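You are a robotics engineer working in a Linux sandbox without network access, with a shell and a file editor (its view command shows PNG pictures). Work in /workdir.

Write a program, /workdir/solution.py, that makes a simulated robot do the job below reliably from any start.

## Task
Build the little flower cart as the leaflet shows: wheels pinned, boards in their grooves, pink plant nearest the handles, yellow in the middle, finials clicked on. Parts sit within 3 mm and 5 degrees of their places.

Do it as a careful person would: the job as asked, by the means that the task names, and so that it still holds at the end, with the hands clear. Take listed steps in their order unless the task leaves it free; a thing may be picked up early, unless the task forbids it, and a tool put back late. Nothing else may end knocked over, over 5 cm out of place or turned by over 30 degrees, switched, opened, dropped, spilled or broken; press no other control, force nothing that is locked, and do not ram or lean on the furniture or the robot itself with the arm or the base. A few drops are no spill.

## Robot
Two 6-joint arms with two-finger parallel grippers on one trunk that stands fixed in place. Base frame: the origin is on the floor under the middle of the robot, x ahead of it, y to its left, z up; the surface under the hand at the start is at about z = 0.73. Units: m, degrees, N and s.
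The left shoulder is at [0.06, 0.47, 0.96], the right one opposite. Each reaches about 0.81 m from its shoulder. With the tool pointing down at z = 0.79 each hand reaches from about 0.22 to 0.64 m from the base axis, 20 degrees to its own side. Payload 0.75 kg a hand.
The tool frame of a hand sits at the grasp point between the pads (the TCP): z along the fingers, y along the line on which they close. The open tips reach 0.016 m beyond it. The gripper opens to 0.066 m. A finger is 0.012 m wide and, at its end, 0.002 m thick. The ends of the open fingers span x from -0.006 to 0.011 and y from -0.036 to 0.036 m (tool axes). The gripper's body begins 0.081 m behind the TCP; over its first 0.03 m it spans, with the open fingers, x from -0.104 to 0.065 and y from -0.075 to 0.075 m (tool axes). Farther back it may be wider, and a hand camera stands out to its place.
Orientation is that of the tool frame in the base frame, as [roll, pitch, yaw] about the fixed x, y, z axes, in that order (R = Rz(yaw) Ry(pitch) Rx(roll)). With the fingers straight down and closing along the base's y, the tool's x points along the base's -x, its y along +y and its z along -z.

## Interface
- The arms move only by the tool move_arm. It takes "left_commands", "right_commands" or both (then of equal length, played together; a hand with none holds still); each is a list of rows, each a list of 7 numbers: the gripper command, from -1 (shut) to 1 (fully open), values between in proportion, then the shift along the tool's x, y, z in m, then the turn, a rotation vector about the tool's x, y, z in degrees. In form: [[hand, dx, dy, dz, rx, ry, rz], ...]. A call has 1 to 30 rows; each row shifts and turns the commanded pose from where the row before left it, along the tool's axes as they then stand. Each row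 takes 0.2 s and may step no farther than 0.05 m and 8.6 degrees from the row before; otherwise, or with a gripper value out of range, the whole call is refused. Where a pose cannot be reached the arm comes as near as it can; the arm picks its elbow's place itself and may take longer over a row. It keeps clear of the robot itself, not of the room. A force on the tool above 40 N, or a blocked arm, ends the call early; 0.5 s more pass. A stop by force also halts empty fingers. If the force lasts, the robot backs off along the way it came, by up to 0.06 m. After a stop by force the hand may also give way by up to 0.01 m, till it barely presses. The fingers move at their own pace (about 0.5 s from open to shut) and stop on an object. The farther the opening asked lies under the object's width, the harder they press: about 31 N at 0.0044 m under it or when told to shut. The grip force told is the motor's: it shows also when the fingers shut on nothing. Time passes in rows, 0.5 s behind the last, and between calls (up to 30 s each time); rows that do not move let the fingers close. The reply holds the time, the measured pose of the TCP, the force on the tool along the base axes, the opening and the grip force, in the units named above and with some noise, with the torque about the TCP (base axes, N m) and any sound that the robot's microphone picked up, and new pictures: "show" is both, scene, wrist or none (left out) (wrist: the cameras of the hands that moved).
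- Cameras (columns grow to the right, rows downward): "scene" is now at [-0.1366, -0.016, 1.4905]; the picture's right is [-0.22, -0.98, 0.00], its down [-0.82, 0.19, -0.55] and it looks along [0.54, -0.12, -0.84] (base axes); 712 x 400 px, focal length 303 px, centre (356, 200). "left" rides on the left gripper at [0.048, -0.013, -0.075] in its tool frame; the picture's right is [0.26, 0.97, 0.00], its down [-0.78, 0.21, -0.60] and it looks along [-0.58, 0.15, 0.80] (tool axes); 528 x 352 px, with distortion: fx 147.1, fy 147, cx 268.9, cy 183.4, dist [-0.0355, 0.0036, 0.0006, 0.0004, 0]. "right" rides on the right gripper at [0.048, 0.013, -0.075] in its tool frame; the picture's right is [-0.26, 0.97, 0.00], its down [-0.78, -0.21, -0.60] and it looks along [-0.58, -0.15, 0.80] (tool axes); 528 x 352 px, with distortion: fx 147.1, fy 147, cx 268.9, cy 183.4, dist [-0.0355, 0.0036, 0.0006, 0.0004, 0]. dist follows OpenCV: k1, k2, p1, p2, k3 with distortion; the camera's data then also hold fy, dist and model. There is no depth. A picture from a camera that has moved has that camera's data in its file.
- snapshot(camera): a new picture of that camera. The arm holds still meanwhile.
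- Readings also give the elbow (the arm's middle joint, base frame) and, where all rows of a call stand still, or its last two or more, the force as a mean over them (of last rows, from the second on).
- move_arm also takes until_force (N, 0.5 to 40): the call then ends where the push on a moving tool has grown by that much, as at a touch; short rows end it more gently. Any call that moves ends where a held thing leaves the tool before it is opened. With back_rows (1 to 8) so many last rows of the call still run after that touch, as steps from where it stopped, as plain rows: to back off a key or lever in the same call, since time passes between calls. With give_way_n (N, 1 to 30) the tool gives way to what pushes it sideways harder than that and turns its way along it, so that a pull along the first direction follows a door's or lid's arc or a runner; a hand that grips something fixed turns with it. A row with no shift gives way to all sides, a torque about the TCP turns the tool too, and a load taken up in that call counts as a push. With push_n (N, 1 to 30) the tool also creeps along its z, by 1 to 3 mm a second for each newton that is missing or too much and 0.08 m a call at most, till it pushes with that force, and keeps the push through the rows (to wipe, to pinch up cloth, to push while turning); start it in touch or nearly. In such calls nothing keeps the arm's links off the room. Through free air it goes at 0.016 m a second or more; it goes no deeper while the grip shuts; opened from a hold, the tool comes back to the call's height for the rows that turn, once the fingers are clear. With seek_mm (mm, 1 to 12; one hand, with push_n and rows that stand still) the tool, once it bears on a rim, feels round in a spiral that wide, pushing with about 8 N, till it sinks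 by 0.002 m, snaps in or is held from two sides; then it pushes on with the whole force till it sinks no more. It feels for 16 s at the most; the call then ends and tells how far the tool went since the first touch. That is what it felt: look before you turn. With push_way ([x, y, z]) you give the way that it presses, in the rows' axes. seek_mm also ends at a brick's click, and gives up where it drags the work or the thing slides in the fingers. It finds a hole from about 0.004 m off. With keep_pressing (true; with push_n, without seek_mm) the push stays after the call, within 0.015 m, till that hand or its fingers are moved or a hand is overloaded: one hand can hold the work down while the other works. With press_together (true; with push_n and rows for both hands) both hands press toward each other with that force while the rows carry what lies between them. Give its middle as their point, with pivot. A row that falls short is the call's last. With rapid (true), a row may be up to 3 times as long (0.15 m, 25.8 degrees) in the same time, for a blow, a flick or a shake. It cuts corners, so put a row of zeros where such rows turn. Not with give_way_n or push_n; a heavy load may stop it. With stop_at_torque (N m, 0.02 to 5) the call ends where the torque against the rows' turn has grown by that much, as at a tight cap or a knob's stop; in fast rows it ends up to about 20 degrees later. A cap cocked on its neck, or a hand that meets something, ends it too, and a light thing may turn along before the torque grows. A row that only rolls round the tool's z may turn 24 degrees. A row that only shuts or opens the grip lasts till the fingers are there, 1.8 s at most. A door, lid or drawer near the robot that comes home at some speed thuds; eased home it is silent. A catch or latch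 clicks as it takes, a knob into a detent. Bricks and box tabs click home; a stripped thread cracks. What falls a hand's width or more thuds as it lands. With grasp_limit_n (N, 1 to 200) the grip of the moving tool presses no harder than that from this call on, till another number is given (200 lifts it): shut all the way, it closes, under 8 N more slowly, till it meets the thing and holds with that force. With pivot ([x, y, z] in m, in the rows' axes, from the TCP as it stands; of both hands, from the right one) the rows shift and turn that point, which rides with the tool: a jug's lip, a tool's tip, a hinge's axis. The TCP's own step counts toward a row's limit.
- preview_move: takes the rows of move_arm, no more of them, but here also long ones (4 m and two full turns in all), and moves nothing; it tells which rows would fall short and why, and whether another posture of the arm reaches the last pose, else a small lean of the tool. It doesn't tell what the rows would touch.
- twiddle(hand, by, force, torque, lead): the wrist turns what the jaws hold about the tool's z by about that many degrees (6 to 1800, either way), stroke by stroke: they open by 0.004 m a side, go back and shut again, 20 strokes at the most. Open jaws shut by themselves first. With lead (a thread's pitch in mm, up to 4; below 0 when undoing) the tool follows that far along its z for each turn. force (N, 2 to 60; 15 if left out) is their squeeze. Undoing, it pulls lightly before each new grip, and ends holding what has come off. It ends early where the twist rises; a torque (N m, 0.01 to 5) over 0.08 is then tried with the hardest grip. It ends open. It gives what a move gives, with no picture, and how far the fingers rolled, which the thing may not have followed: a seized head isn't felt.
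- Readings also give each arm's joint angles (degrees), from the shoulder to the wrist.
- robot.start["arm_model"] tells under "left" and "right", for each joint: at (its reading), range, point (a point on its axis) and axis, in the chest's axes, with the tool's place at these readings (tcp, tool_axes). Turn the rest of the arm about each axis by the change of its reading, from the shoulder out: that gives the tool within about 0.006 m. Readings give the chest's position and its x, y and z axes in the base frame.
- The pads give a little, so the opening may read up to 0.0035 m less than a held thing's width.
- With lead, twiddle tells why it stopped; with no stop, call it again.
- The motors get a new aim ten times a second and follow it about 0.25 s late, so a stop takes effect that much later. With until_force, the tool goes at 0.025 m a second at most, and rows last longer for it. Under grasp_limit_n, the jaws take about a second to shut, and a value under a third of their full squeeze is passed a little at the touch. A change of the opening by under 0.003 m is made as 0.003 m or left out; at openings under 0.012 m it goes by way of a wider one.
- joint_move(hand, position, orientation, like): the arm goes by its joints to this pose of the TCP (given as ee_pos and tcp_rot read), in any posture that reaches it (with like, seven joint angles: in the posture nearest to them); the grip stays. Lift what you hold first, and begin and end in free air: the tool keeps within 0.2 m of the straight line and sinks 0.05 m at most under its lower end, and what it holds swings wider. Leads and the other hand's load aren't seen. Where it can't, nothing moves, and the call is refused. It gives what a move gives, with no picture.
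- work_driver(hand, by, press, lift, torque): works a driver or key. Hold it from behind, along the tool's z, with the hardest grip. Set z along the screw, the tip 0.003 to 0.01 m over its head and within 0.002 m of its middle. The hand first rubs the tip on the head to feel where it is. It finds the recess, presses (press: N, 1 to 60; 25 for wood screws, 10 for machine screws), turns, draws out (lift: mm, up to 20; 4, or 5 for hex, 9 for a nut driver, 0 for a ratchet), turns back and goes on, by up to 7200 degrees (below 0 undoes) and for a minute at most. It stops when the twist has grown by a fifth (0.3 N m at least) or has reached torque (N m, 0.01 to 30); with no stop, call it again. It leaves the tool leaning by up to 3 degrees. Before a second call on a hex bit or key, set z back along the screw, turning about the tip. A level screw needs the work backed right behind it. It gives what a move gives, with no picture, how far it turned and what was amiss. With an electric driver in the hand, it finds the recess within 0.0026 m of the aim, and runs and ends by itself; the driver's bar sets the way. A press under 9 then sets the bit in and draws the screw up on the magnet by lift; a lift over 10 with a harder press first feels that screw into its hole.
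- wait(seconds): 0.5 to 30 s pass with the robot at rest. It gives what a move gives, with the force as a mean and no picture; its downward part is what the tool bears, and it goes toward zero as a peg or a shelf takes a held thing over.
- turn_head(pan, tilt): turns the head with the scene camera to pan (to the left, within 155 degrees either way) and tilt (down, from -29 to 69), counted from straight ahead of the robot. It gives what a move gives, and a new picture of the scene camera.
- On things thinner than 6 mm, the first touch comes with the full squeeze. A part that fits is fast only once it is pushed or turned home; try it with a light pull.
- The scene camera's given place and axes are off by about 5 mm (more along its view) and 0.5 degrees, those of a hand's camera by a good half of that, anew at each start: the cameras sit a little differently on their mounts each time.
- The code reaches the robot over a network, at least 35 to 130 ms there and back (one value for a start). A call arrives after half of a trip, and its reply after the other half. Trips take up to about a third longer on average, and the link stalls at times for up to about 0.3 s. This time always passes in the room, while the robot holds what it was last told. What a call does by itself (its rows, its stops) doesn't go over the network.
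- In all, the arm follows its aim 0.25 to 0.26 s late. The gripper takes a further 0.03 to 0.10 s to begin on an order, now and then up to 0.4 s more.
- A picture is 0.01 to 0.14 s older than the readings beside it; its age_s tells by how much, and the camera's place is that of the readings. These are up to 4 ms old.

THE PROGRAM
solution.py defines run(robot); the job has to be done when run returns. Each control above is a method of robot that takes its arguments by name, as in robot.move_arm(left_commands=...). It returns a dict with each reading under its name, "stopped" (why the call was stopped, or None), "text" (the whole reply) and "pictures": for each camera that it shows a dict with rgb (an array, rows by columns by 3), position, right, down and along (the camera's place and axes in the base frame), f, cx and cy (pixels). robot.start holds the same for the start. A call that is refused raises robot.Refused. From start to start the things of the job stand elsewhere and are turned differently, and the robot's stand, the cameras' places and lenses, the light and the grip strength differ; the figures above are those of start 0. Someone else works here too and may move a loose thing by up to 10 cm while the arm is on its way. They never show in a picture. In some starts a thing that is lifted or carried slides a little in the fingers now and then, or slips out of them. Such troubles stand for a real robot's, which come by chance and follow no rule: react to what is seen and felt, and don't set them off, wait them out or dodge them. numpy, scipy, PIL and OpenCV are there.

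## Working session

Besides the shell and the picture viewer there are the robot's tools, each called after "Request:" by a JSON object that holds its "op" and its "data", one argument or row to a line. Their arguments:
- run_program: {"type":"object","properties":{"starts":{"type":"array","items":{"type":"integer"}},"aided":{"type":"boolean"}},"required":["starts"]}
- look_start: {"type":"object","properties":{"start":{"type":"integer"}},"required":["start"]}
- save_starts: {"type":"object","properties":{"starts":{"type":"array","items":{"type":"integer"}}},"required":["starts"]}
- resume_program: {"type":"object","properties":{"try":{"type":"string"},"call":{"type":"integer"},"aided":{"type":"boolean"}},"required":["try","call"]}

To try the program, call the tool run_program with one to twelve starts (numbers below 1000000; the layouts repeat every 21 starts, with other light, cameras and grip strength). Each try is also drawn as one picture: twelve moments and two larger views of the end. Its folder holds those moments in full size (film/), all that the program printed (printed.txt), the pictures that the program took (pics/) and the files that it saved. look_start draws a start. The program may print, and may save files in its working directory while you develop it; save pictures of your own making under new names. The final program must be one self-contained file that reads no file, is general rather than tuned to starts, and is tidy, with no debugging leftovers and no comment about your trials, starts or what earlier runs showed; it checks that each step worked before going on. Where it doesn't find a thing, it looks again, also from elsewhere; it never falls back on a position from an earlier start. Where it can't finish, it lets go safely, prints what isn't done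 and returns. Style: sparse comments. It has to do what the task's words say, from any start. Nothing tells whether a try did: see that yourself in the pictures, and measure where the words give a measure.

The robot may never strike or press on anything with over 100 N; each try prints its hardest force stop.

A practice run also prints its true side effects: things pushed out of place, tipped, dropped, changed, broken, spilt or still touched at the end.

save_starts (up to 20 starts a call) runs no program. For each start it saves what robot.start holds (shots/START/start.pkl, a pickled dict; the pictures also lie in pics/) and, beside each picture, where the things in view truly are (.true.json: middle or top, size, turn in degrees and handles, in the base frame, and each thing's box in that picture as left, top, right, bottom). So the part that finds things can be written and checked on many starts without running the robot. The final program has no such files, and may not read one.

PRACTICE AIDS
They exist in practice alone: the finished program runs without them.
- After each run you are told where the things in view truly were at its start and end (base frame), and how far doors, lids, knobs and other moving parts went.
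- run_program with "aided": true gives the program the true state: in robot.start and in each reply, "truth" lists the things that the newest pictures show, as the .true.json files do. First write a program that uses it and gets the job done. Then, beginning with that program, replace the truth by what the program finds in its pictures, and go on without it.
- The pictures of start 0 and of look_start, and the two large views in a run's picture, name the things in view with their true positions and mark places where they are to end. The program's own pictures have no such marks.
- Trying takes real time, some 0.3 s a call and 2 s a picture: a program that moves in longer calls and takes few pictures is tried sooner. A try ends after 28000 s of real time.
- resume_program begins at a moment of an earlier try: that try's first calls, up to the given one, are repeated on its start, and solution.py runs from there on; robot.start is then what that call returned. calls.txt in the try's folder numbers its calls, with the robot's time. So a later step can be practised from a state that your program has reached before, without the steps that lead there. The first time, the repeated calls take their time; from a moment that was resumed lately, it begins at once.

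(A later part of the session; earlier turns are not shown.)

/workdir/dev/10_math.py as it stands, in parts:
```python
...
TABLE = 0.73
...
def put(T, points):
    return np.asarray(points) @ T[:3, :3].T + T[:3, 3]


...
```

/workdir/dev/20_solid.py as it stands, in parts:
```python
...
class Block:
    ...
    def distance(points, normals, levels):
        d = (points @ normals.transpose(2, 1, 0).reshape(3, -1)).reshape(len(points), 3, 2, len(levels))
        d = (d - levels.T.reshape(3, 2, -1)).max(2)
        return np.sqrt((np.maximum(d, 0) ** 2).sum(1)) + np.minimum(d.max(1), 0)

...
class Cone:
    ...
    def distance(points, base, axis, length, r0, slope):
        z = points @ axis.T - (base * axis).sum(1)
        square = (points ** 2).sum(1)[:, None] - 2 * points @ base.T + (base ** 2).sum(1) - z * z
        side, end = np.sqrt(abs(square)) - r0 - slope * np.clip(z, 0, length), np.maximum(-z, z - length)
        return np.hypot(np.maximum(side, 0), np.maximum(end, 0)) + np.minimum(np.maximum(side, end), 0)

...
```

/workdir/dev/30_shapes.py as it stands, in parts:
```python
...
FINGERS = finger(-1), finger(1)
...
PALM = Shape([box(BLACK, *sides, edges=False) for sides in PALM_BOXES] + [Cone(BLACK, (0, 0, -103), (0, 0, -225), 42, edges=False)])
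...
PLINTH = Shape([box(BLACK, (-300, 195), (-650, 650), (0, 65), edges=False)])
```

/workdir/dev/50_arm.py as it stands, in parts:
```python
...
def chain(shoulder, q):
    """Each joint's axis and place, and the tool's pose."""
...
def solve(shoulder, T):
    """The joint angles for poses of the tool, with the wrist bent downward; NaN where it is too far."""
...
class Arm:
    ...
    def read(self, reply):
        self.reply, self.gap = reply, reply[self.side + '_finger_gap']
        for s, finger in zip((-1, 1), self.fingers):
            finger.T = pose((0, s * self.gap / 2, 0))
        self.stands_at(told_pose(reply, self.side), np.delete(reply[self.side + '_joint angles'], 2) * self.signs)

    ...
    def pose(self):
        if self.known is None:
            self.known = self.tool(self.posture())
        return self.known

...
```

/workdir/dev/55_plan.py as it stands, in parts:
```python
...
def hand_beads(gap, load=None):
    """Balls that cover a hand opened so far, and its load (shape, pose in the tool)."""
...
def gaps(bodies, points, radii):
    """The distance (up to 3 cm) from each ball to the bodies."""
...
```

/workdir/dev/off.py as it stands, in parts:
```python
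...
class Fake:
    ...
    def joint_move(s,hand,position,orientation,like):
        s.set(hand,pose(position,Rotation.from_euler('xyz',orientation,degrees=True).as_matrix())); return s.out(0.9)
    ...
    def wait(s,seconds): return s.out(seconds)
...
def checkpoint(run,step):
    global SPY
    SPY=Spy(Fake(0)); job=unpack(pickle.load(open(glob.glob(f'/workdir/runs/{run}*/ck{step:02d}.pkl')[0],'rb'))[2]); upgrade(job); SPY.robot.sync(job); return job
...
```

```bash
cd /workdir && cat dev/70_job.py dev/wrap.py dev/build.py
```

```text
# ---------------------------------------------------------------- the job

class Job(Eyes):
    def __init__(self, robot):
        super().__init__(robot)
        self.slots = leaflet_steps()

    def source(self, part):
        return InHand(part.parent) if part.parent in self.arms else Site(part, part.pose(), part.lift(), True)

    def zone(self, T):
        """The room that the cart and the work on it take up."""
        return Shape([box(UNKNOWN, (-168, 128), (-62, 62), (0, 100)), box(UNKNOWN, (-10, 90), (-130, 130), (0, 100))]), T

    def spots(self, part, keep_free, count):
        """Bare places on the table that are easy to reach, with their costs."""
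        points = np.c_[lattice(np.arange(24, 58, 2), np.arange(-40, 50, 2)) / 100, np.full(17 * 45, TABLE + 0.01)]
        bodies = Room(self.arms[0], [part], keep_free, True).bodies
        room = np.min([shape.distance(put(inv(T), points)) for shape, T in bodies], 0) - part.shape.radius
        cost = np.min([(np.linalg.norm(points[:, :2] - best, axis=1) / 0.12) ** 2 for best in ((0.33, 0.25), (0.33, -0.25), (0.22, 0))], 0)
        cost += (np.minimum(room - 0.04, 0) / 0.02) ** 2
        cost[room < 0.005] = np.inf
        spots = []
        while len(spots) < count and cost.min() < np.inf:
            spots.append((cost.min(), points[cost.argmin()] * (1, 1, 0)))
            cost[np.linalg.norm(points - points[cost.argmin()], axis=1) < 0.07] = np.inf
        return spots

    def resting_sites(self, part, keep_free, count):
        rests = part.kind.rests[:1 + (part.name == 'finial')]
        return [(cost, Site(part, T, EZ * 0.025), Site(part, T, EZ * 0.02, True))
                for cost, spot in self.spots(part, keep_free, count) for R, period in rests for yaw in range(0, period, 20)
                for T in [shifted(resting(part.shape, rz(yaw) @ R), spot)]]

    def slot_site(self, part, slot):
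        cart = self.cart.pose()
        return Site(part, cart @ slot.T, cart[:3, :3] @ slot.out * (slot.depth + slot.clear), slot=slot)

    def take(self, move):
        arm, part, grasp = move.arm, move.part, move.grasp
        part.T = part.T @ move.turns[0]

        def aim(back):
            return part.pose() @ grasp.T @ pose((0, 0, -back))

        self.park(self.other(arm))
        arm.jaws(grasp.opening)
        self.go(arm, arm.reach(aim(grasp.back)))
        for back in (grasp.back - 0.02, 0):
            (part.parent or part).loosen(ON_TABLE / 8)
            sight = self.look(arm)
            if not (part in sight.anchors or sight.fit(part).good) or sight.presence(part) < 0:
                part.inspected = (part.parent or part).inspected = False
                raise Trouble(f'the {part.name} is not where it was')
            arm.glide(aim(back))
        arm.grasp = grasp
        arm.jaws(0)
        holder, out = part.parent, move.source.out
        if not -0.0045 < arm.gap - grasp.width < 0.003 + abs(grasp.skew) * 0.0003:
            self.let_go(arm)
            part.inspected = False
            raise Trouble(f'missed the {part.name}')
        d = offset(pose(PAD), inv(arm.pose()) @ aim(0) @ pose(PAD)) * (1, 0, 1, 0, 1, 0)
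        part.set(arm, nudged(pose(PAD), d) @ pose(-PAD) @ inv(grasp.held), sigmas((1, 0.3, 0.8), (1.5, 3, 1.5)), PAD)
        arm.load = part
        arm.servo.weigh(0.2 + 10 * part.shape.radius)
        if holder:
            holder.loosen(ON_TABLE / 5)
        arm.glide(shifted(arm.pose(), out), 0.008, holder is None)

    def let_go(self, arm):
        arm.load = None
        arm.servo.weigh(0.02)
        arm.jaws(arm.grasp.opening)
        arm.glide(arm.pose() @ pose((0, 0, -arm.grasp.back)))

    def set_down(self, arm, goal):
        part = arm.load
        self.look(arm).fit(part)
        for height in (0.007, 0.004, 0.0015, -0.001):
            tool = shifted(goal, EZ * height) @ inv(part.T)
            arm.glide(tool, 0.008, height > 0.005)
            if arm.miss(tool, PAD)[2] < -0.002:
                break
        part.set(None, shifted(goal, (part.pose() - goal)[:3, 3] * (1, 1, 0)), ON_TABLE / 3)
        self.let_go(arm)
        self.look(arm).fit(part)

    def carry(self, move):
        if move.arm.load is None:
            self.take(move)
        goal = move.target.T @ move.turns[1]
        self.go(move.arm, move.arm.reach(shifted(goal, move.target.out) @ inv(move.part.T)))
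        return goal

    def best(self, routes):
        moves = cheapest(self.arms, routes)
        if moves is None:
            raise Trouble(f'no hand can get at the {routes[0][1][0][0].part.name}' if routes else 'the table is full')
        return moves[0]

    def set_aside(self, part, keep_free):
        self.inspect(part)
        source = self.source(part)
        move = self.best([(cost, [(source, site)]) for cost, site, _ in self.resting_sites(part, keep_free, 10)])
        self.set_down(move.arm, self.carry(move))

    def cart_ways(self, station):
        """Ways for the chassis to the station, turning either way round, early, late or all along."""
        T = self.cart.pose()
        d, turning = offset(T, station)[:3], wrap(heading(station[:3, 0]) - heading(T[:3, 0]))
        for by, early in itertools.product((turning, turning - 360 * np.sign(turning)), (1, 0.3, 3)):
            if abs(by) < 215:
                steps = np.linspace(0, 1, 3 + int(abs(by) / 7 + np.linalg.norm(d) * 40))
                yield abs(by) * DEG + (early != 1) / 4, [pose(T[:3, 3] + d * k ** early, rz(by * k) @ T[:3, :3]) for k in steps]

    def choose_station(self):
        """The way, past the racks and the canopy, to where both hands can work on the cart."""
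        fixed = [(t.shape, t.pose()) for t in self.world.solids()
                 if t.shape.radius > 0.09 and t.parent is None and t is not self.cart]
        outline, zone, best = skin(CHASSIS, 0.03, 0)[:, :3], skin(self.zone(None)[0], 0.03, 0)[:, :3], (np.inf, None)
        for x, y, yaw in itertools.product((0.35, 0.365, 0.38), (0, -0.01, 0.01, -0.02, 0.02, -0.04), (-90, -80, -100, -70, -110)):
            T = pose((x, y, TABLE), rz(yaw))
            for cost, way in self.cart_ways(T):
                cost += ((x - 0.35) / 0.02) ** 2 + (y / 0.025) ** 2 + ((yaw + 90) / 12) ** 2
                if cost < best[0]:
                    points = np.concatenate([put(U, outline) for U in way[1:]] + [put(T, zone)])
                    cost += (max(0.012 - gaps(fixed, points, 0).min(), 0) / 0.004) ** 2
                    best = min(best, (cost, way), key=lambda option: option[0])
        return best[1]

    def bring_cart(self):
        """Sets aside what stands in the way and shifts the chassis, just above the table, to where it is built."""
        self.inspect(self.cart)
        way = self.choose_station()
        keep_free = [(CHASSIS, T) for T in way] + [self.zone(way[-1])]
        for part in self.loose():
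            if part.found() and part.shape.radius < 0.09 and gaps(keep_free, part.middle()[None], part.shape.radius)[0] < 0.005:
                self.set_aside(part, keep_free)
        turning = sum(abs(offset(A, B)[5]) for A, B in zip(way, way[1:]))
        for leg in np.array_split(np.array(way[1:]), 1 + int(turning / DEG / 105)):
            lift = EZ * 0.005
            move = self.best([(0, [(Site(self.cart, self.cart.pose(), lift, True), Site(self.cart, leg[-1], lift))])])
            self.take(move)
            for T in leg:
                move.arm.glide(shifted(T, lift) @ inv(self.cart.T), 0.02)
            self.set_down(move.arm, leg[-1])

    def routes(self, parts, slot):
        """The ways to the slot: straight there, or with a new hold after a stop on the table."""
        routes = []
        for part in parts:
            source, target = self.source(part), self.slot_site(part, slot)
            routes.append((0, [(source, target)]))
            if part.shape.radius < 0.08 and part.name not in ('wheel', 'tail board'):
                routes += [(4 + cost, [(source, down), (up, target)])
                           for cost, down, up in self.resting_sites(part, [self.zone(self.cart.pose())], 8)]
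        return routes

    def clear_way(self, part):
        """Sets aside the small thing, if any, that keeps the hands from getting at a part."""
        def cost():
            source = self.source(part)
            moves = cheapest(self.arms, [(0, [(source, source)])], 12)
            return moves[0].cost if moves else 99

        best, blocker = cost() - 4.5, None
        for other in self.parts if best > 1 else ():
            if other is not part and other.found() and other.shape.radius < 0.08 and other.parent in (None, self.racks[0]):
                if np.linalg.norm(other.middle() - part.middle()) < 0.16:
                    T, other.T = other.T, None
                    best, blocker = min((best, blocker), (cost(), other), key=lambda option: option[0])
                    other.T = T
        if blocker:
            self.set_aside(blocker, [self.zone(self.cart.pose()), (Shape([Ball(UNKNOWN, (0, 0, 0), 120)]), pose(part.middle()))])

    def fill(self, slot):
        for _ in range(4):
            parts = [p for p in self.parts if p.name == slot.name and not p.rides_on(self.cart)]
            parts = [p for p in parts if p.parent in self.arms] or parts
            for part in parts:
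                self.inspect(part)
            if len(parts) == 1 and parts[0].parent not in self.arms:
                self.clear_way(parts[0])
            move = self.best(self.routes(parts, slot))
            goal = self.carry(move)
            if move.target.slot:
                return Fitting(self, move.arm, slot, move.turns[1]).run()
            self.set_down(move.arm, goal)
        raise Trouble(f'no good hold on the {slot.name}')

    def recover(self):
        """Takes the hands away from the work and finds out how things stand."""
        for arm in self.arms:
            if arm.load and arm.gap < arm.grasp.width - 0.005:
                arm.load.parent = arm.load.T = arm.load = None
                arm.servo.weigh(0.02)
            back = arm.pose() @ pose((0, 0, -0.03))
            if not arm.load and arm.pose()[2, 3] < TABLE + 0.26 and arm.reach(back) is not None:
                arm.glide(back)
        self.overview()

    def persist(self, step):
        for attempt in range(7):
            try:
                if attempt:
                    self.recover()
                return step()
            except Trouble as trouble:
                print('trouble:', trouble)
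        raise Trouble('it keeps going wrong')

    def steps(self):
        return [self.survey, self.bring_cart] + [functools.partial(self.fill, slot) for slot in self.slots]


def run(robot):
    job = Job(robot)
    for step in job.steps():
        step()

# ======================================================================== development only
import pickle, time, os, sys, traceback, glob
from PIL import Image
class Spy:
    Refused = Exception
    def __init__(s, robot, n=0): s.robot, s.n, s.start, s.t, s.Refused, s.truth = robot, n, robot.start, 0, robot.Refused, {}
    def __getattr__(s, name):
        if name.startswith('__'): raise AttributeError(name)
        def call(**k):
            s.n += 1; r = getattr(s.robot, name)(**k); s.t = r.get('time', s.t)
            if r.get('stopped'): note('STOP', r['stopped'])
            snd = [l for l in r.get('text', '').split('\n') if 'sound' in l.lower() or 'heard' in l.lower() or 'microphone' in l.lower()]
            if snd: note('SOUND', snd)
            return r
        return call
    def __getstate__(s): return {'n': s.n}
SPY = None; T0 = time.process_time()
def note(*a): print('#%d %.0fs' % (SPY.n, SPY.t), *a, file=LOGF, flush=True)
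def show(T): return '[%.1f %.1f %.1f | %.1f %.1f %.1f]' % (*T[:3, 3] * 1000, *Rotation.from_matrix(T[:3, :3]).as_euler('xyz', degrees=True))
def mm(v): return np.array2string(np.asarray(v) * 1000, precision=1, suppress_small=True, separator=',').replace(' ', '').replace('\n', '')
def traced(cls, name, after):
    f = getattr(cls, name)
    def g(self, *a, **k):
        r = f(self, *a, **k); after(r, self, *a, **k); return r
    setattr(cls, name, g)
def before(cls, name, pre):
    f = getattr(cls, name)
    def g(self, *a, **k):
        pre(self, *a, **k); return f(self, *a, **k)
    setattr(cls, name, g)
CUR = {'sight': None}
def flush():
    s = CUR['sight']; CUR['sight'] = None
    if s is None: return
    print('  @%d %s:' % (s.n, s.camera.name), ' '.join(s.lines), file=LOGF, flush=True)
    sc = 2; im = cv2.resize(s.view.rgb.clip(0, 255).astype(np.uint8), None, fx=sc, fy=sc, interpolation=cv2.INTER_CUBIC)
    for uv, nn, res in s.Es:
        for k, (p, n) in enumerate(zip(uv, nn)):
            t = np.array([n[1], -n[0]]) * 0.5; a = ((p + 0.5 - t) * sc - 0.5) * 16; b = ((p + 0.5 + t) * sc - 0.5) * 16
            col = (0, 255, 255) if res is None else ((0, 255, 0) if abs(res[k]) < 0.5 else (255, 255, 0) if abs(res[k]) < 1.0 else (255, 0, 255))
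            cv2.line(im, tuple(int(x) for x in a), tuple(int(x) for x in b), col, 1, cv2.LINE_AA, 4)
    Image.fromarray(im[::-1, ::-1] if s.camera.name != 'scene' else im).save('o%04d.jpg' % s.n, quality=88)
def new_sight(r, self, arm=None):
    flush(); r.n, r.lines, r.Es = SPY.n, [], []; CUR['sight'] = r
    if SAVE_STATES: pickle.dump(pack(self), open('s%04d.pkl' % SPY.n, 'wb'))
def on_fit(f, s, thing):
    s.lines.append('%s%s %.2f/%.0f' % ('' if f.good else '!', thing.name.split()[0][:6], f.match, f.seen) + ('' if thing.name == 'finger' else '~%.1f' % (1000 * np.linalg.norm(f.y[6:9] - (carried(f.cam, f.bodies[f.wanted][1]) @ f.y[:6])[:3]))))
    if f.seen > 2: s.Es.append((f.pixels(f.y)[0], f.edges.normal, np.where(f.like > 0.04, f.miss, 9) if f.good else None))
traced(Eyes, 'sight', new_sight); traced(Sight, 'fit', on_fit)
traced(Sight, 'presence', lambda r, s, t: s.lines.append('(%s %.2f)' % (t.name.split()[0][:6], r)) if hasattr(s, 'lines') else 0)
before(Job, 'recover', lambda s: (flush(), note('RECOVER', LASTT[0])))
LASTT = ['']
def _t(s, m): Exception.__init__(s, m); LASTT[0] = m
Trouble.__init__ = _t
traced(Eyes, 'find', lambda r, s, part, *a, **k: note('find', part.name, r and show(part.pose())))
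before(Job, 'take', lambda s, m: (flush(), note('TAKE', m.part.name, m.arm.side, 'cost %.1f g%d skew %d' % (m.cost, m.g, m.grasp.skew), show(m.part.pose()), 'tilt %.0f %.0f' % tuple(angle(x.tools[m.g, t][:3, 2], -EZ) for x, t in zip((m.source, m.target), m.picks)))))
traced(Arm, 'jaws', lambda r, a, gap, **k: note('gap %.1f' % (a.gap * 1000)) if gap == 0 else 0)
traced(Arm, 'glide', lambda r, a, T, *x, **k: note('glide', a.side[0], 'miss', mm(a.miss(T, PAD)), 'F', np.round(a.reply[a.side + '_ft_force']).astype(int).tolist()) if VERBOSE else 0)
traced(Fitting, 'measure', lambda r, s, t=False: (flush(), note('touch' if t else 'measure', mm(s.shifts - s.out * s.slot.depth), 'doubt %.2f' % (s.doubt() * 1000) if not t else '')))
traced(Fitting, 'release', lambda r, s: (flush(), note('RELEASED', s.slot.name, mm(s.shifts), show(s.part.T))))
traced(Fitting, 'watch', lambda r, s: note('watch', len(s.cameras), '%.0f' % (1000 * np.linalg.norm(s.cameras[-1].camera.pose()[:3, 3] - s.part.middle()))))
before(Part, 'level', lambda s: note('tipped', show(s.T)) if angle(s.T[:3, 2], EZ) > 0.7 else 0)
class Pack(pickle.Pickler):
    def persistent_id(s, o): return NAMES.get(id(o))
class Unpack(pickle.Unpickler):
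    def persistent_load(s, k): return SHARED[k] if k != 'robot' else SPY
SHARED = {k: v for k, v in list(globals().items()) if isinstance(v, (Shape, type)) and getattr(v, '__module__', __name__) == Shape.__module__}
SHARED.update({'F%d' % i: v for i, v in enumerate(FINGERS)}); SHARED.update({'P' + k: v for k, v in PLANTS.items()}); SHARED.update({'K' + k: v for k, v in KINDS.items()})
SHARED.update({'G%s%d' % (k, i): g for k, v in KINDS.items() for i, g in enumerate(v.grasps)})
NAMES = {id(v): k for k, v in SHARED.items()}
def pack(job):
    import io
    def enc(o):
        if id(o) in NAMES: return ('@', NAMES[id(o)])
        if o is SPY: return ('@', 'robot')
        if isinstance(o, View): return ('@', 'view', o.f, o.c, o.dist, o.size)
        if isinstance(o, Kind): return ('@', 'none')
        if type(o).__name__ in SHARED and not isinstance(o, type):
            if id(o) not in objs:
                objs[id(o)] = None; objs[id(o)] = (type(o).__name__, {k: enc(v) for k, v in vars(o).items() if k not in ('reply',)})
            return ('@', 'obj', id(o))
        if isinstance(o, list): return [enc(x) for x in o]
        if isinstance(o, dict): return {k: enc(v) for k, v in o.items()}
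        return o
    objs = {}; root = enc(job); return root, objs
def unpack(data):
    SHARED.setdefault("Gmissing", None)
    root, objs = data; made = {k: object.__new__(SHARED[v[0]]) for k, v in objs.items()}
    def dec(o):
        if isinstance(o, tuple) and len(o) > 1 and isinstance(o[0], str) and o[0] == '@':
            if o[1] == 'obj': return made[o[2]]
            if o[1] == 'view': v = object.__new__(View); v.f, v.c, v.dist, v.size = o[2:]; return v
            return SPY if o[1] == 'robot' else None if o[1] == 'none' else SHARED.get(o[1])
        if isinstance(o, list): return [dec(x) for x in o]
        if isinstance(o, dict): return {k: dec(v) for k, v in o.items()}
        return o
    for k, v in objs.items(): made[k].__dict__.update(dec(v[1]))
    for o in made.values():
        if type(o).__name__ == 'Part' and o.kind is None: o.kind = KINDS[o.name]
    return dec(root)
def upgrade(job):
    job.canopy = job.parts[0]; new = leaflet_steps()
    for a, b in zip(new, job.slots): a.part = b.part
    job.slots = new
def run(robot):
    global SPY, LOGF
    LOGF = open('log.txt', 'w'); SPY = Spy(robot, RESUME[0] if RESUME else 0); first = 0
    if RESUME:
        job, first = unpack(RESUME[2]), RESUME[1]; upgrade(job)
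        if HOOK: HOOK(job)
    else: job = Job(SPY)
    try:
        for i, step in enumerate(job.steps()):
            if i < first: continue
            if i > LAST: break
            flush(); note('STEP', i, 'cpu %.0f' % (time.process_time() - T0)); pickle.dump((SPY.n, i, pack(job)), open('ck%02d.pkl' % i, 'wb'))
            step() if not hasattr(job, 'persist') else job.persist(step)
        else: i += 1
        pickle.dump((SPY.n, i, pack(job)), open('ck%02d.pkl' % i, 'wb'))
        flush(); note('END', i); print('ended at step', i)
    except Exception:
        flush(); note(traceback.format_exc()); print('failed in step', i, traceback.format_exc()[-300:])
"""build.py [final] [last=N] [resume=RUN:STEP] [verbose=1] [hook=file] [states=1]"""
import sys,glob,pickle,base64,zlib
o=dict(a.split('=') if '=' in a else (a,1) for a in sys.argv[1:])
src=''.join(open(f).read() for f in sorted(glob.glob('/workdir/dev/[0-9][0-9]_*.py')))
if 'final' not in o:
    src+=open('/workdir/dev/wrap.py').read()+'\nLAST=%s; VERBOSE=%s; SAVE_STATES=%s; RESUME=HOOK=None\n'%(o.get('last',99),o.get('verbose',0),o.get('states',0))
    if 'resume' in o:
        r,s=o['resume'].split(':'); f=glob.glob(f'/workdir/runs/{r}*/ck{int(s):02d}.pkl')[0]; b=open(f,'rb').read()
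        print(f,'call',pickle.loads(b)[0]); src+='import base64,zlib\nRESUME=pickle.loads(zlib.decompress(base64.b64decode(%r)))\n'%base64.b64encode(zlib.compress(b))
    if 'hook' in o: src+=open(o['hook']).read()
compile(src,'solution.py','exec'); open('/workdir/solution.py','w').write(src)
```

```bash
cd /workdir && ls runs; ls runs/020*/ | head -30; tail -30 runs/020*/log.txt; tail -12 runs/020*/calls.txt | cut -c1-400; cat dev/off.py dev/dryall.py dev/ov.py dev/ed.py dev/lib.py
```

```text
002_start1
003_start0
004_start0
005_start0
006_start0
007_start1
008_start2
009_start2
010_start2
011_start0
011_start1
011_start2
011_start3
011_start4
011_start5
011_start6
011_start7
011_start8
011_start9
012_start0
013_start0
014_start0
015_start1
015_start2
016_start1
017_start1
018_start1
019_start1
020_start1
calls.txt
ck05.pkl
ck06.pkl
film
film.png
log.txt
o0361.jpg
o0365.jpg
o0380.jpg
o0385.jpg
o0387.jpg
o0391.jpg
o0393.jpg
o0411.jpg
o0413.jpg
o0422.jpg
o0424.jpg
o0434.jpg
o0436.jpg
o0448.jpg
o0452.jpg
o0469.jpg
pics
printed.txt
solution.py
    self.watch()
    ~~~~~~~~~~^^
  File "solution.py", line 2009, in g
    r = f(self, *a, **k); after(r, self, *a, **k); return r
  File "solution.py", line 1675, in watch
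    other.follow(way)
    ~~~~~~~~~~~~^^^^^
  File "solution.py", line 1114, in follow
    self.step(postures[-1])
    ~~~~~~~~~^^^^^^^^^^^^^^
  File "solution.py", line 1095, in step
    self.order(target + self.servo.lag(target, way))
    ~~~~~~~~~~^^^^^^^^^^^^^^^^^^^^^^^^^^^^^^^^^^^^^^
  File "solution.py", line 1079, in order
    self.heed(self.robot.joint_move(hand=self.side, position=T[:3, 3].tolist(),
              ~~~~~~~~~~~~~~~~~~~~~^^^^^^^^^^^^^^^^^^^^^^^^^^^^^^^^^^^^^^^^^^^^
                                    orientation=Rotation.from_matrix(T[:3, :3]).as_euler('xyz', degrees=True).tolist(),
                                    ^^^^^^^^^^^^^^^^^^^^^^^^^^^^^^^^^^^^^^^^^^^^^^^^^^^^^^^^^^^^^^^^^^^^^^^^^^^^^^^^^^^
                                    like=np.insert(command * self.signs, 2, 0).tolist()))
                                    ^^^^^^^^^^^^^^^^^^^^^^^^^^^^^^^^^^^^^^^^^^^^^^^^^^^^
  File "solution.py", line 1995, in call
    s.n += 1; r = getattr(s.robot, name)(**k); s.t = r.get('time', s.t)
                  ~~~~~~~~~~~~~~~~~~~~~~^^^^^
           ~~~~~~~~~~~~^^
Refused: it found no way there; nothing moved

461 601.1 s joint_move
462 601.9 s joint_move
463 602.6 s joint_move
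464 603.4 s joint_move
465 604.2 s joint_move
466 610.5 s move_arm
467 611.3 s joint_move
468 612.4 s wait
469 612.4 s snapshot
470 620.1 s move_arm
471 626.1 s move_arm
472 628.3 s move_arm
"""offline dry run: perfect servo, perfect vision"""
exec(open('/workdir/dev/lib.py').read())
exec(open('/workdir/dev/wrap.py').read())
LAST=99; VERBOSE=0; SAVE_STATES=0; RESUME=HOOK=None; LOGF=sys.stdout
class Fake:
    Refused=Exception
    def __init__(s,n):
        s.start=pickle.load(open(f'/workdir/shots/{n}/start.pkl','rb')); s.r={k:v for k,v in s.start.items() if k!='pictures'}; s.r['stopped']=None; s.job=None; s.r['text']=''
    def set(s,side,T):
        a=[x for x in s.job.arms if x.side==side][0]; q=solve(a.shoulder,T)
        s.r[side+'_ee_pos']=T[:3,3]; s.r[side+'_tcp_rot']=Rotation.from_matrix(T[:3,:3]).as_euler('xyz',degrees=True); s.r[side+'_joint angles']=np.insert(q*a.signs,2,0)
    def sync(s,job):
        s.job=job
        for a in job.arms: s.set(a.side,chain(a.shoulder,a.q)[2]); s.r[a.side+'_finger_gap']=a.gap; a.reply=s.r
    def out(s,dt): s.r['time']+=dt; return dict(s.r)
    def joint_move(s,hand,position,orientation,like):
        s.set(hand,pose(position,Rotation.from_euler('xyz',orientation,degrees=True).as_matrix())); return s.out(0.9)
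    def move_arm(s,**k):
        for side in ('left','right'):
            rows=k.get(side+'_commands'); T=told_pose(s.r,side)
            if rows is None: continue
            for r in rows: T=T@pose(r[1:4],turn(np.array(r[4:])*DEG))
            s.set(side,T); g=(rows[-1][0]+1)*0.033
            s.r[side+'_finger_gap']=g if g>0 else s.width; n=len(rows)
        return s.out(0.7+0.2*n)
    def wait(s,seconds): return s.out(seconds)
    def turn_head(s,**k): return s.out(1)
    def snapshot(s,camera): return {'pictures':s.start['pictures']}
def dry():
    Servo.lag=lambda s,q,w: np.zeros(6); Servo.learn=lambda *a: None
    def fit(s,thing):
        f,J,noise=s.trace(thing); f.good=f.seen>5; f.match=1
        if f.good: s.world.correct(J,noise,np.zeros(12),f.foreseen())
        s.lines.append('%s%s/%.0f'%('' if f.good else '!',thing.name.split()[0][:6],f.seen)); return f
    Sight.fit=fit; Sight.presence=lambda s,t: 0.6
    def find(s,part,sight,near=None): part.inspected=True; return True
    Eyes.find=find
    before(Job,'take',lambda s,m: setattr(SPY.robot,'width',m.grasp.width))
    global flush
    def flush():
        s=CUR['sight']; CUR['sight']=None
        if s is not None and VERBOSE: print('  @%d %s:'%(s.n,s.camera.name),' '.join(s.lines))
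def checkpoint(run,step):
    global SPY
    SPY=Spy(Fake(0)); job=unpack(pickle.load(open(glob.glob(f'/workdir/runs/{run}*/ck{step:02d}.pkl')[0],'rb'))[2]); upgrade(job); SPY.robot.sync(job); return job
import re,ast
def layout(s):
    L=[]
    for f in glob.glob(f'/workdir/shots/{s}/pics/*.true.json')+glob.glob(f'/workdir/shots/{s}/*.true.json'):
        d=json.load(open(f)); L+=d if isinstance(d,list) else d.get('things',[])
    if s<10:
        for x in pickle.load(open(f'/workdir/runs/011_start{s}/log.pkl','rb')):
            for r in x:
                if isinstance(r,dict) and r.get('truth'): L+=r['truth']
    U=[]
    for t in L:
        if 'centre' in t and not any(u['name']==t['name'] and np.linalg.norm(np.subtract(u['centre'],t['centre']))<0.02 for u in U): U.append(t)
    return U
def from_truth(s):
    global SPY
    SPY=Spy(Fake(s)); job=Job(SPY); SPY.robot.sync(job); L=layout(s); get=lambda n:[t for t in L if t['name']==n]
    flat=lambda t:pose((*t['centre'][:2],TABLE),rz(t['yaw'])); sg=sigmas((1,1,0.1),(0.05,0.05,0.3)); miss=[]
    job.canopy.set(None,flat(get('striped canopy')[0]),sg); job.cart.set(None,flat(get('cart chassis')[0])@pose((0.02,0,0)),sg)
    for p,c in zip(job.parts[2:5],PLANTS): p.set(None,flat(get(c+' potted plant')[0]),sg)
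    F=get('ball finial')
    for p,t in zip(job.parts[5:7],F+[dict(centre=[0.6,0.5-0.1*i,0.739],yaw=50) for i in range(2)]): p.set(None,pose(t['centre'],rz(t['yaw']+180)@ry(81)),sg)
    W=get('wheel rack'); B=get('board rack'); wh=get('cart wheel'); po=get('canopy pole'); sb=get('side board'); tb=get('tail board')
    if W: T=flat(W[0])
    elif len(wh)==2: T=pose((*np.mean([t['centre'][:2] for t in wh],0),TABLE),rz(wh[0]['yaw']))@pose((0.045,0,0))
    elif len(po)==2: T=pose((*np.mean([t['centre'][:2] for t in po],0),TABLE),rz(po[0]['yaw']))@pose((-0.065,0,0))
    else: T=pose((0.58,-0.27,TABLE),rz(-88)); miss.append('W')
    job.racks[0].set(None,T,sg)
    if B: T=flat(B[0])
    elif tb: T=flat(tb[0])@pose((0,-0.05,0))
    elif len(sb)==2: T=pose((*np.mean([t['centre'][:2] for t in sb],0),TABLE),rz(sb[0]['yaw']))@pose((0,0.025,0))
    else: T=pose((0.47,0.31,TABLE),rz(-88)); miss.append('B')
    job.racks[1].set(None,T,sg)
    lying=[t for t in get('linch pin') if t['centre'][2]<0.745]; pins=[p for p in job.parts if p.name=='linch pin']
    for p,t in zip(pins,lying): p.set(None,pose(t['centre'],rz(t['yaw'])@ry(90))@pose((0,0,0.0015)),sg)
    for p in job.parts+job.racks: p.inspected=True
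    for a in job.arms:
        a.stands_at(pose(a.shoulder*(1,1.17,1)+(0.24,0,0.09),ry(180)))
        job.world.reset(a.k_offsets,np.eye(6)*(0.15*DEG)**2); job.world.reset(a.camera.k,np.diag(sigmas(0.4,0.15)**2))
    SPY.robot.sync(job); job.info='W %s lying %d finials %d %s'%(show(job.racks[0].T),len(lying),len(F),miss); return job
exec(open('/workdir/dev/off.py').read())
import io,warnings; warnings.simplefilter('ignore')
dry(); V='-v' in sys.argv
for s in [int(a) for a in sys.argv[1:] if a.isdigit()]:
    job=from_truth(s); LOGF=io.StringIO(); t0=time.time(); err=''; cpu=[]
    for i,step in enumerate(job.steps()):
        if i==0: continue
        t=time.time(); note('STEP',i)
        try: step()
        except Trouble as e: err='FAILED step %d: %s'%(i,e); break
        cpu.append(round(time.time()-t))
    L=LOGF.getvalue().split('\n'); takes=[]
    for l in L:
        m=re.search(r'TAKE (.*) (left|right) cost (\S+) g\d+ skew (\S+) .* tilt (\d+) (\d+)',l)
        if m: takes.append('%s:%s%s(%s/%s)'%(m[1][:3],m[2][0],m[3],m[5],m[6]))
        m=re.search(r'watch (\d) (\d+)',l)
        if m: takes[-1]+='w'+(m[2] if m[1]=='2' else '!!')
    print(s,err,'calls',SPY.n,'cpu',cpu,'\n   ',' '.join(takes),flush=True)
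    if V: print('\n'.join(l for l in L if 'measure' not in l and 'touch' not in l))
"""ov.py RUN n1 n2 ... [crop=x0,y0,x1,y1] [scale=s] [raw=1] -> pics/a.png"""
import sys,glob,numpy as np
from PIL import Image, ImageDraw
o=dict(a.split('=') for a in sys.argv[2:] if '=' in a); d=glob.glob('/workdir/runs/%s*'%sys.argv[1])[0]; ims=[]
for n in [a for a in sys.argv[2:] if '=' not in a]:
    if 'raw' in o:
        f=glob.glob(d+'/pics/%03d_*.png'%int(n))[0]; im=Image.open(f).convert('RGB'); im=im.resize((im.width*2,im.height*2),Image.BICUBIC)
        if 'scene' not in f: im=im.rotate(180)
    else: im=Image.open(d+'/o%04d.jpg'%int(n))
    if 'crop' in o: im=im.crop(tuple(map(int,o['crop'].split(','))))
    s=float(o.get('scale',1)); im=im.resize((int(im.width*s),int(im.height*s)),Image.BICUBIC); ImageDraw.Draw(im).text((4,4),n,fill=(255,255,0)); ims.append(im)
c=int(o.get('cols',2)); w,h=max(i.width for i in ims),max(i.height for i in ims); S=Image.new('RGB',(w*min(c,len(ims)),h*((len(ims)+c-1)//c)))
for k,i in enumerate(ims): S.paste(i,(k%c*w,k//c*h))
S.save('/workdir/pics/a.png')
def sub(f,a,b,n=1):
    f=f if '/' in f else __import__('glob').glob(f'/workdir/dev/{f}*.py')[0]
    s=open(f).read(); assert a in s,(f,a); assert n==0 or s.count(a)==1,(f,a,s.count(a)); open(f,'w').write(s.replace(a,b))
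def cut(f,a,b,new):
    """replace from the start of a up to (not including) b"""
    f=f if '/' in f else __import__('glob').glob(f'/workdir/dev/{f}*.py')[0]
    s=open(f).read(); assert s.count(a)==1,(f,a,s.count(a)); i=s.index(a); j=s.index(b,i+1) if b else len(s); open(f,'w').write(s[:i]+new+s[j:])
import sys, json, glob, pickle, time
from PIL import Image
SRC=sorted(glob.glob('/workdir/dev/[0-9][0-9]_*.py'))
for f in SRC: exec(compile(open(f).read(),f,'exec'))
def load(path):
    d=json.load(open(path[:-4]+'.json')); d['rgb']=np.array(Image.open(path).convert('RGB')); v=View(d); v.path=path; return v
def render(view,cam,bodies):
    W,H=view.size; u,v=np.meshgrid(np.arange(W),np.arange(H)); rays=view.rays(np.stack([u,v],-1).reshape(-1,2))@cam[:3,:3].T
    out=[]
    for k in range(0,len(rays),20000):
        t,c,n,w=cast(bodies,cam[:3,3],rays[k:k+20000]); out.append(COLOURS[c]*(0.68+0.32*n[:,2:]+0.08*n[:,:1]))
    return np.concatenate(out).reshape(H,W,3).astype(np.uint8)
def overlay(view,Es,sc=3,crop=True,pad=15,flip=True):
    """Es: list of (uv, normal, residual or None)"""
    im=cv2.resize(view.rgb.clip(0,255).astype(np.uint8),None,fx=sc,fy=sc,interpolation=cv2.INTER_CUBIC)
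    for uv,nn,res in Es:
        for k,(p,n) in enumerate(zip(uv,nn)):
            t=np.array([n[1],-n[0]])*0.6; a=((p+0.5-t)*sc-0.5)*16; b=((p+0.5+t)*sc-0.5)*16
            col=(0,255,255) if res is None else ((0,255,0) if abs(res[k])<0.5 else (255,255,0) if abs(res[k])<1.0 else (255,0,255))
            cv2.line(im,tuple(int(x) for x in a),tuple(int(x) for x in b),col,1,cv2.LINE_AA,4)
    uv=np.concatenate([e[0] for e in Es]) if Es else []
    if crop is True and len(uv):
        lo=np.maximum(uv.min(0)-pad,0).astype(int)*sc; hi=(uv.max(0)+pad).astype(int)*sc; im=im[lo[1]:hi[1],lo[0]:hi[0]]
    elif isinstance(crop,tuple): im=im[crop[1]*sc:crop[3]*sc,crop[0]*sc:crop[2]*sc]
    return im[::-1,::-1] if view.size[0]==528 and flip else im
def fitE(f):
    if f.seen<=2: return (np.zeros((0,2)),np.zeros((0,2)),None)
    return (f.pixels(f.y)[0],f.edges.normal,np.where(f.like>0.04,f.miss,9) if getattr(f,'good',True) else None)
def sheet(ims,out,W=1900):
    rows=[[]]
    for i in ims:
        if rows[-1] and sum(j.shape[1] for j in rows[-1])+i.shape[1]>W: rows.append([])
        rows[-1].append(i)
    S=np.zeros((sum(max(j.shape[0] for j in r) for r in rows),max(sum(j.shape[1] for j in r) for r in rows),3),np.uint8); y=0
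    for r in rows:
        x=0
        for j in r: S[y:y+j.shape[0],x:x+j.shape[1]]=j; x+=j.shape[1]
        y+=max(j.shape[0] for j in r)
    Image.fromarray(S).save(out)
def show(T): return '[%.4f %.4f %.4f | %.1f %.1f %.1f]'%(*T[:3,3],*Rotation.from_matrix(T[:3,:3]).as_euler('xyz',degrees=True))
```

```bash
cd /workdir && head -60 runs/020*/log.txt | cut -c1-220; ls runs/020*/film; ls runs/020*/pics | tail
```

```text
#352 0s STEP 5 cpu 0
#352 0s TAKE linch pin right cost 4.3 g3 skew 0 [639.1 -290.3 756.9 | -0.0 -0.1 -113.3] tilt 40 40
#363 483s glide r miss [0.4,0.2,-0.] F [-10, -6, 3]
  @361 right: finger 0.89/54 finger 0.76/52 wheel 0.95/161~0.4 linch 0.80/23~0.1 (linch 0.50)
#367 486s glide r miss [0.1,0.2,-0.4] F [-11, -7, 4]
#368 487s gap 10.5
#374 492s glide r miss [0.9,0.6,1.6] F [11, 6, -5]
  @365 right: finger 0.88/56 finger 0.70/51 wheel 0.90/182~0.4 linch 0.87/26~0.0 (linch 0.56)
#383 515s watch 2 153
  @380 right: chassi 0.86/300~0.6 canopy 0.98/77~0.5 !linch 0.30/29~0.7
  @385 right: chassi 0.82/306~0.2 !linch 0.38/30~0.8
  @387 left: chassi 0.73/371~0.4 linch 0.69/20~0.3
#387 517s measure [[-0.8,-0.9,15.9]] doubt 1.55
#389 519s glide r miss [0.2,0.1,0.] F [1, 0, 2]
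  @391 right: chassi 0.86/270~0.1 linch 0.40/34~0.4
  @393 left: chassi 0.75/370~0.2 linch 0.59/19~0.1
#393 521s measure [[0.,-0.3,3.3]] doubt 1.08
#395 523s glide r miss [0.7,-0.9,-0.6] F [8, 7, -3]
#397 525s glide r miss [0.6,-0.3,0.4] F [-1, -2, 2]
#399 526s glide r miss [-0.7,-0.4,0.2] F [15, 12, -6]
#401 528s glide r miss [0.3,0.7,1.8] F [-2, -2, 2]
#403 530s glide r miss [-0.4,0.1,-1.6] F [9, 4, -3]
#404 530s glide r miss [-0.2,0.2,1.1] F [17, 12, -4]
#405 531s glide r miss [-0.2,0.1,-0.4] F [16, 11, -4]
#406 532s glide r miss [-0.3,0.1,-1.9] F [10, 8, -3]
#408 534s glide r miss [-0.7,-1.,-1.2] F [0, 1, 3]
#409 534s glide r miss [0.,-0.4,-1.4] F [-5, -4, 2]
  @411 right: chassi 0.88/253~0.2 linch 0.59/28~0.2
  @413 left: chassi 0.79/367~0.3 linch 0.83/16~0.1
#413 537s touch [[-0.4,0.3,-3.]] 
#420 542s glide r miss [-0.7,-0.3,0.2] F [2, 2, 3]
  @422 right: chassi 0.80/161~0.4 !linch 0.23/26~0.1
  @424 left: chassi 0.77/360~0.5 linch 0.52/18~0.2
#424 545s touch [[-0.1,0.6,-19.2]] 
#432 552s glide r miss [-0.2,0.3,0.7] F [-14, -9, 2]
  @434 right: finger 0.80/50 finger 0.87/37 chassi 0.82/206~0.3 canopy 0.97/151~0.3 linch 0.48/21~0.2 (linch 0.61)
  @436 left: finger 0.87/39 finger 1.00/59 chassi 0.76/361~0.1 wheel 0.95/41~1.5 linch 0.60/25~0.4 (linch 0.32)
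#439 566s RELEASED linch pin [[-0.1,0.4,0.1]] [39.9 81.2 45.1 | 0.1 -0.2 -130.0]
#439 566s STEP 6 cpu 7
#439 566s TAKE tail board left cost 0.7 g0 skew 0 [577.5 293.2 755.0 | 0.1 0.1 -88.2] tilt 0 0
#450 592s glide l miss [0.,-0.2,-1.1] F [-10, 4, 3]
  @448 left: finger 0.95/53 finger 0.97/56 canopy 0.95/220~1.2 board 0.82/55~0.3 tail 0.82/69~0.1 (tail 0.71)
#456 597s glide l miss [0.6,0.3,0.3] F [-10, 3, 2]
#457 598s gap 4.9
#465 604s glide l miss [-0.2,0.1,-0.] F [3, -1, -6]
  @452 left: finger 0.92/54 finger 0.91/52 canopy 0.93/223~0.2 board 0.88/65~0.1 tail 0.78/72~0.1 (tail 0.65)
  @469 left: chassi 0.74/513~1.9 wheel 0.93/72~0.6 tail 0.59/75~0.3
#473 628s Traceback (most recent call last):
  File "solution.py", line 2102, in run
    step() if not hasattr(job, 'persist') else job.persist(step)
                                               ~~~~~~~~~~~^^^^^^
  File "solution.py", line 1972, in persist
    return step()
  File "solution.py", line 1952, in fill
    return Fitting(self, move.arm, slot, move.turns[1]).run()
           ~~~~~~~~~~~~~~~~~~~~~~~~~~~~~~~~~~~~~~~~~~~~~~~~^^
  File "solution.py", line 1753, in run
    self.watch()
    ~~~~~~~~~~^^
  File "solution.py", line 2009, in g
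00_197s.png
01_219s.png
02_244s.png
03_272s.png
04_305s.png
05_341s.png
06_379s.png
07_425s.png
08_472s.png
09_525s.png
10_586s.png
11_628s.png
477_right.json
477_right.png
479_left.json
479_left.png
492_left.json
492_left.png
496_left.json
496_left.png
513_left.json
513_left.png
```

View /workdir/runs/020_start1/film.png

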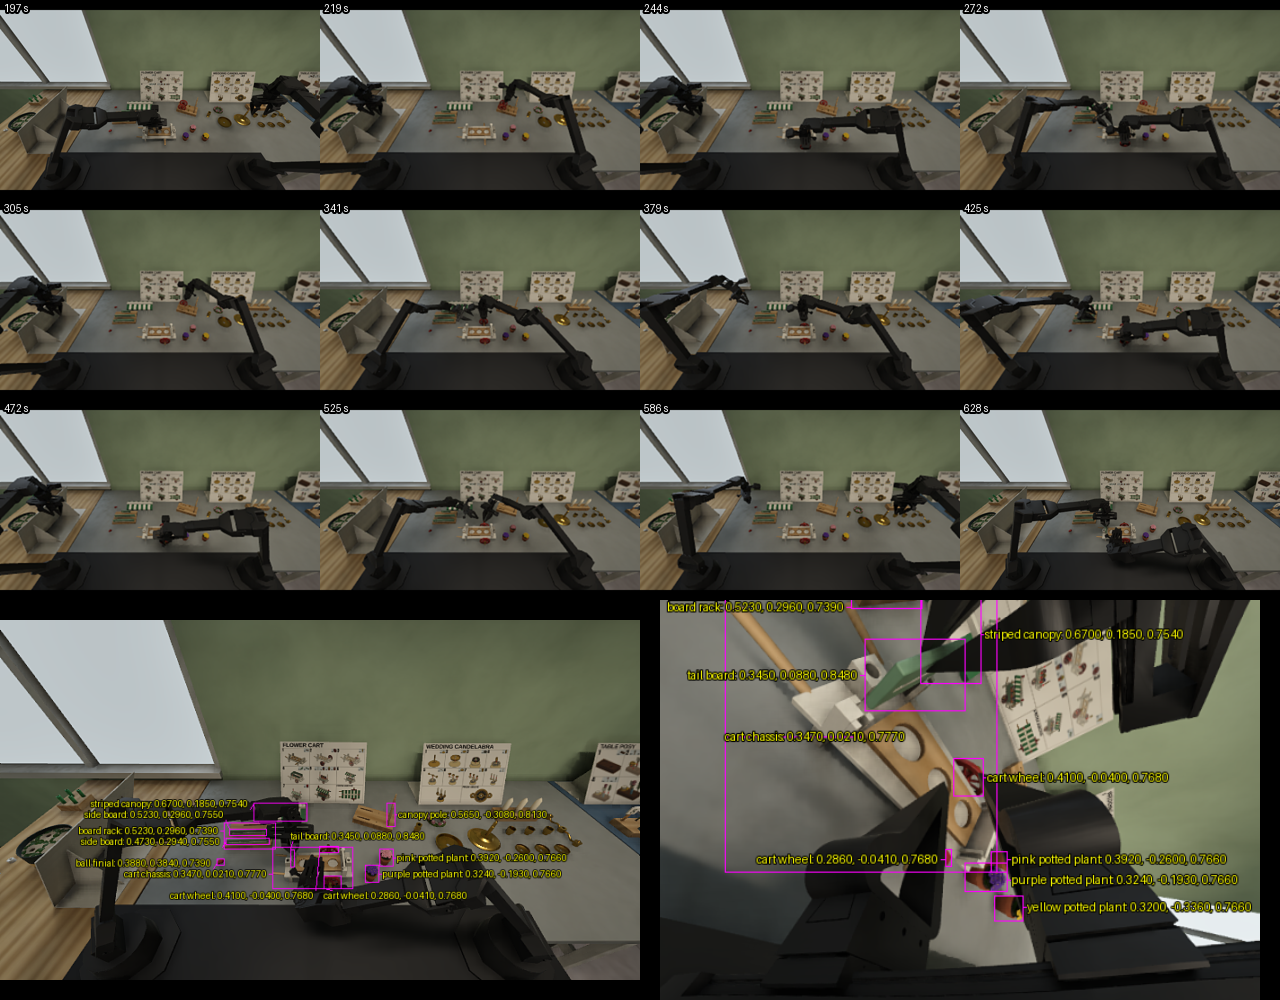

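```bash
cd /workdir && cat > /tmp/exp.py <<'EOF'
import numpy as np
def run(robot):
    r = robot.start
    for k in ('left_ee_pos','left_tcp_rot','left_joint angles','right_ee_pos','right_tcp_rot','right_joint angles','right_elbow','left_elbow'): print(k, r.get(k))
    print(r.get('text','')[:600])
    for d in ([0,0,0.002],[0,0,-0.002],[0.03,0,0],[-0.03,0,0],[0,0.03,0],[0,-0.03,0],[0,0,0.03],[0,0,-0.03]):
        try: print(d, robot.preview_move(right_commands=[[1,*d,0,0,0]])['text'][:300])
        except Exception as e: print(d, 'REF', e)
    for dp in ([0,0,0],[0,0,0.003],[0,0,0.01],[0,0,0.03],[0.01,0,0]):
        r = robot.wait(seconds=0.5)
        try: print(dp, robot.joint_move(hand='right', position=list(np.add(r['right_ee_pos'],dp)), orientation=r['right_tcp_rot'], like=r['right_joint angles'])['right_ee_pos'])
        except Exception as e: print(dp, 'REF', e)
EOF
cp /tmp/exp.py solution.py
```

```text
(no output)
```

Request:
{"op": "resume_program", "data": {
  "try": "020_start1",
  "call": 472,
  "aided": true
}}

```text
start 1: the program ran to its end; ended at 638 s after 18 calls; force stops 0; side effects: cart tailgate is still touched; picture: runs/021_start1/film.png
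truly, at the start (base frame, m): cart chassis middle [0.512, 0.028, 0.777], turned -90.0 degrees; side board middle [0.473, 0.294, 0.755], turned -88.0 degrees; side board middle [0.523, 0.296, 0.755], turned -88.0 degrees; tail board middle [0.573, 0.298, 0.755], turned -88.0 degrees; cart wheel middle [0.606, -0.206, 0.782], turned -112.0 degrees; canopy pole middle [0.565, -0.308, 0.813], turned -112.0 degrees; cart wheel middle [0.662, -0.229, 0.782], turned -112.0 degrees; canopy pole middle [0.62, -0.331, 0.813], turned -112.0 degrees; striped canopy middle [0.67, 0.185, 0.754], turned -90.0 degrees; pink potted plant middle [0.362, -0.104, 0.766], turned 44.0 degrees; yellow potted plant middle [0.32, -0.336, 0.766], turned 90.0 degrees; purple potted plant middle [0.324, -0.193, 0.766], turned -1.0 degrees; ball finial middle [0.388, 0.384, 0.739], turned 123.0 degrees
truly, at the end (base frame, m): cart chassis middle [0.347, 0.021, 0.777], turned -89.0 degrees; side board middle [0.473, 0.294, 0.755], turned -88.0 degrees; side board middle [0.523, 0.296, 0.755], turned -88.0 degrees; tail board middle [0.345, 0.089, 0.847], turned 1.0 degrees; cart wheel middle [0.286, -0.041, 0.768], turned -89.0 degrees; linch pin middle [0.267, -0.041, 0.774], turned -45.0 degrees; canopy pole middle [0.565, -0.308, 0.813], turned -113.0 degrees; cart wheel middle [0.41, -0.04, 0.768], turned -89.0 degrees; linch pin middle [0.429, -0.039, 0.774], turned 81.0 degrees; canopy pole middle [0.621, -0.331, 0.813], turned -113.0 degrees; striped canopy middle [0.67, 0.185, 0.754], turned -90.0 degrees; pink potted plant middle [0.392, -0.26, 0.766], turned 28.0 degrees; yellow potted plant middle [0.32, -0.336, 0.766], turned 90.0 degrees; purple potted plant middle [0.324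, -0.193, 0.766], turned -1.0 degrees; ball finial middle [0.388, 0.384, 0.739], turned 123.0 degrees; board rack middle [0.523, 0.296, 0.739], turned -88.0 degrees
left_ee_pos [0.3508, 0.097, 0.8731]
left_tcp_rot [178.8, -2.7, -179.0]
left_joint angles [51.5, 30.8, 0.0, 81.6, 1.5, 70.2, 51.9]
right_ee_pos [0.2854, 0.0181, 0.8688]
right_tcp_rot [119.6, -11.3, 81.2]
right_joint angles [84.1, 43.9, 0.0, 80.6, -67.1, 71.6, -137.3]
right_elbow [0.086, -0.2199, 1.1349]
left_elbow [0.1882, 0.31, 1.1871]
time: 628.3
left_ee_pos: [0.3508, 0.097, 0.8731]
left_tcp_rot: [178.8, -2.7, -179.0]
left_ft_force: [-0.7, 0.8, 1.3]
left_wrist_torque: [0.08, 0.07, 0.03]
left_finger_gap: 0.0049
left_finger_force: 24.9
left_joint angles: [51.5, 30.8, 0.0, 81.6, 1.5, 70.2, 51.9]
left_elbow: [0.1882, 0.31, 1.1871]
right_ee_pos: [0.2854, 0.0181, 0.8688]
right_tcp_rot: [119.6, -11.3, 81.2]
right_ft_force: [-0.7, -10.3, 1.7]
right_wrist_torque: [0.1, 0.04, 0.21]
right_finger_gap: 0.0217
right_finger_force: 0.0
right_joint angles: [84.1, 43.9, 0.0, 80.6, -67.1, 71.6, -137.3]
right_elbow: [0.086, -0.2199, 1.1349]
ri
[0, 0, 0.002] every row is in reach
[0, 0, -0.002] every row is in reach
[0.03, 0, 0] every row is in reach
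[-0.03, 0, 0] every row is in reach
[0, 0.03, 0] every row is in reach
[0, -0.03, 0] right hand would fall short: row 1 (row 1: the arm would meet the robot's body; short by 0.018 m and 0.0 degrees; no clear posture reaches the last pose from here; it does with the tool turned by [2.0, 14.0, 3.0] degrees about the base axes)
[0, 0, 0.03] every row is in reach
[0, 0, -0.03] every row is in reach
[0, 0, 0] [0.2852, 0.0175, 0.8651]
[0, 0, 0.003] [0.2847, 0.017, 0.864]
[0, 0, 0.01] [0.2842, 0.0149, 0.8621]
[0, 0, 0.03] [0.2834, 0.0113, 0.8722]
[0.01, 0, 0] [0.2919, 0.0078, 0.8669]
```

```bash
cd /workdir && cat > /tmp/c.py <<'EOF'
exec(open('/workdir/dev/off.py').read())
job=checkpoint('020',6)
L,R=job.arms
print(L.offsets,R.offsets)
T=pose([0.2854, 0.0181, 0.8688],Rotation.from_euler('xyz',[119.6, -11.3, 81.2],degrees=True).as_matrix())
print(np.round(T,3))
TL=pose([0.3508, 0.097, 0.8731],Rotation.from_euler('xyz',[178.8, -2.7, -179.0],degrees=True).as_matrix())
b=hand_beads(0.0217)
for dy in (0,-0.012):
    U=T@pose((0,dy,0))
    q=solve(R.shoulder,U); _,pl,_=chain(R.shoulder,q)
    P=put(U,b[:,:3]); d=PLINTH.distance(P-(0,0,TABLE))-b[:,3]; k=d.argmin(); print('plinth',d[k],b[k],P[k], 'wrist',pl[3],'elbow',pl[2])
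    d=gaps([(PALM,TL)]+[(f,TL) for f in FINGERS],P,b[:,3]); print('other',d.min())
EOF
python /tmp/c.py; python - <<'EOF'
from PIL import Image
im=Image.open('/workdir/runs/020_start1/film/11_628s.png'); print(im.size); im.save('/workdir/pics/a.png')
EOF
```

```text
[-1.27377619  0.11107208 -0.0135502   1.41331742 -2.31212219 -0.71793832] [-0.05150043 -0.07819487  0.22346811 -1.30705477  0.38436649  1.23790902]
[[ 0.15   0.462  0.874  0.285]
 [ 0.969 -0.244 -0.037  0.018]
 [ 0.196  0.853 -0.484  0.869]
 [ 0.     0.     0.     1.   ]]
plinth 0.04524550423244007 [-0.013 -0.064 -0.092  0.016] [0.17346362 0.02455228 0.8562455 ] wrist [0.11084893 0.02556353 0.96552802] elbow [ 0.08559792 -0.22052775  1.13523796]
other 0.029999999999999995
plinth 0.03501383055158276 [-0.013 -0.064 -0.092  0.016] [0.16791887 0.0274795  0.84601383] wrist [0.10530418 0.02849075 0.95529634] elbow [ 0.08312274 -0.21557601  1.12832639]
other 0.029999999999999995
(640, 400)
```

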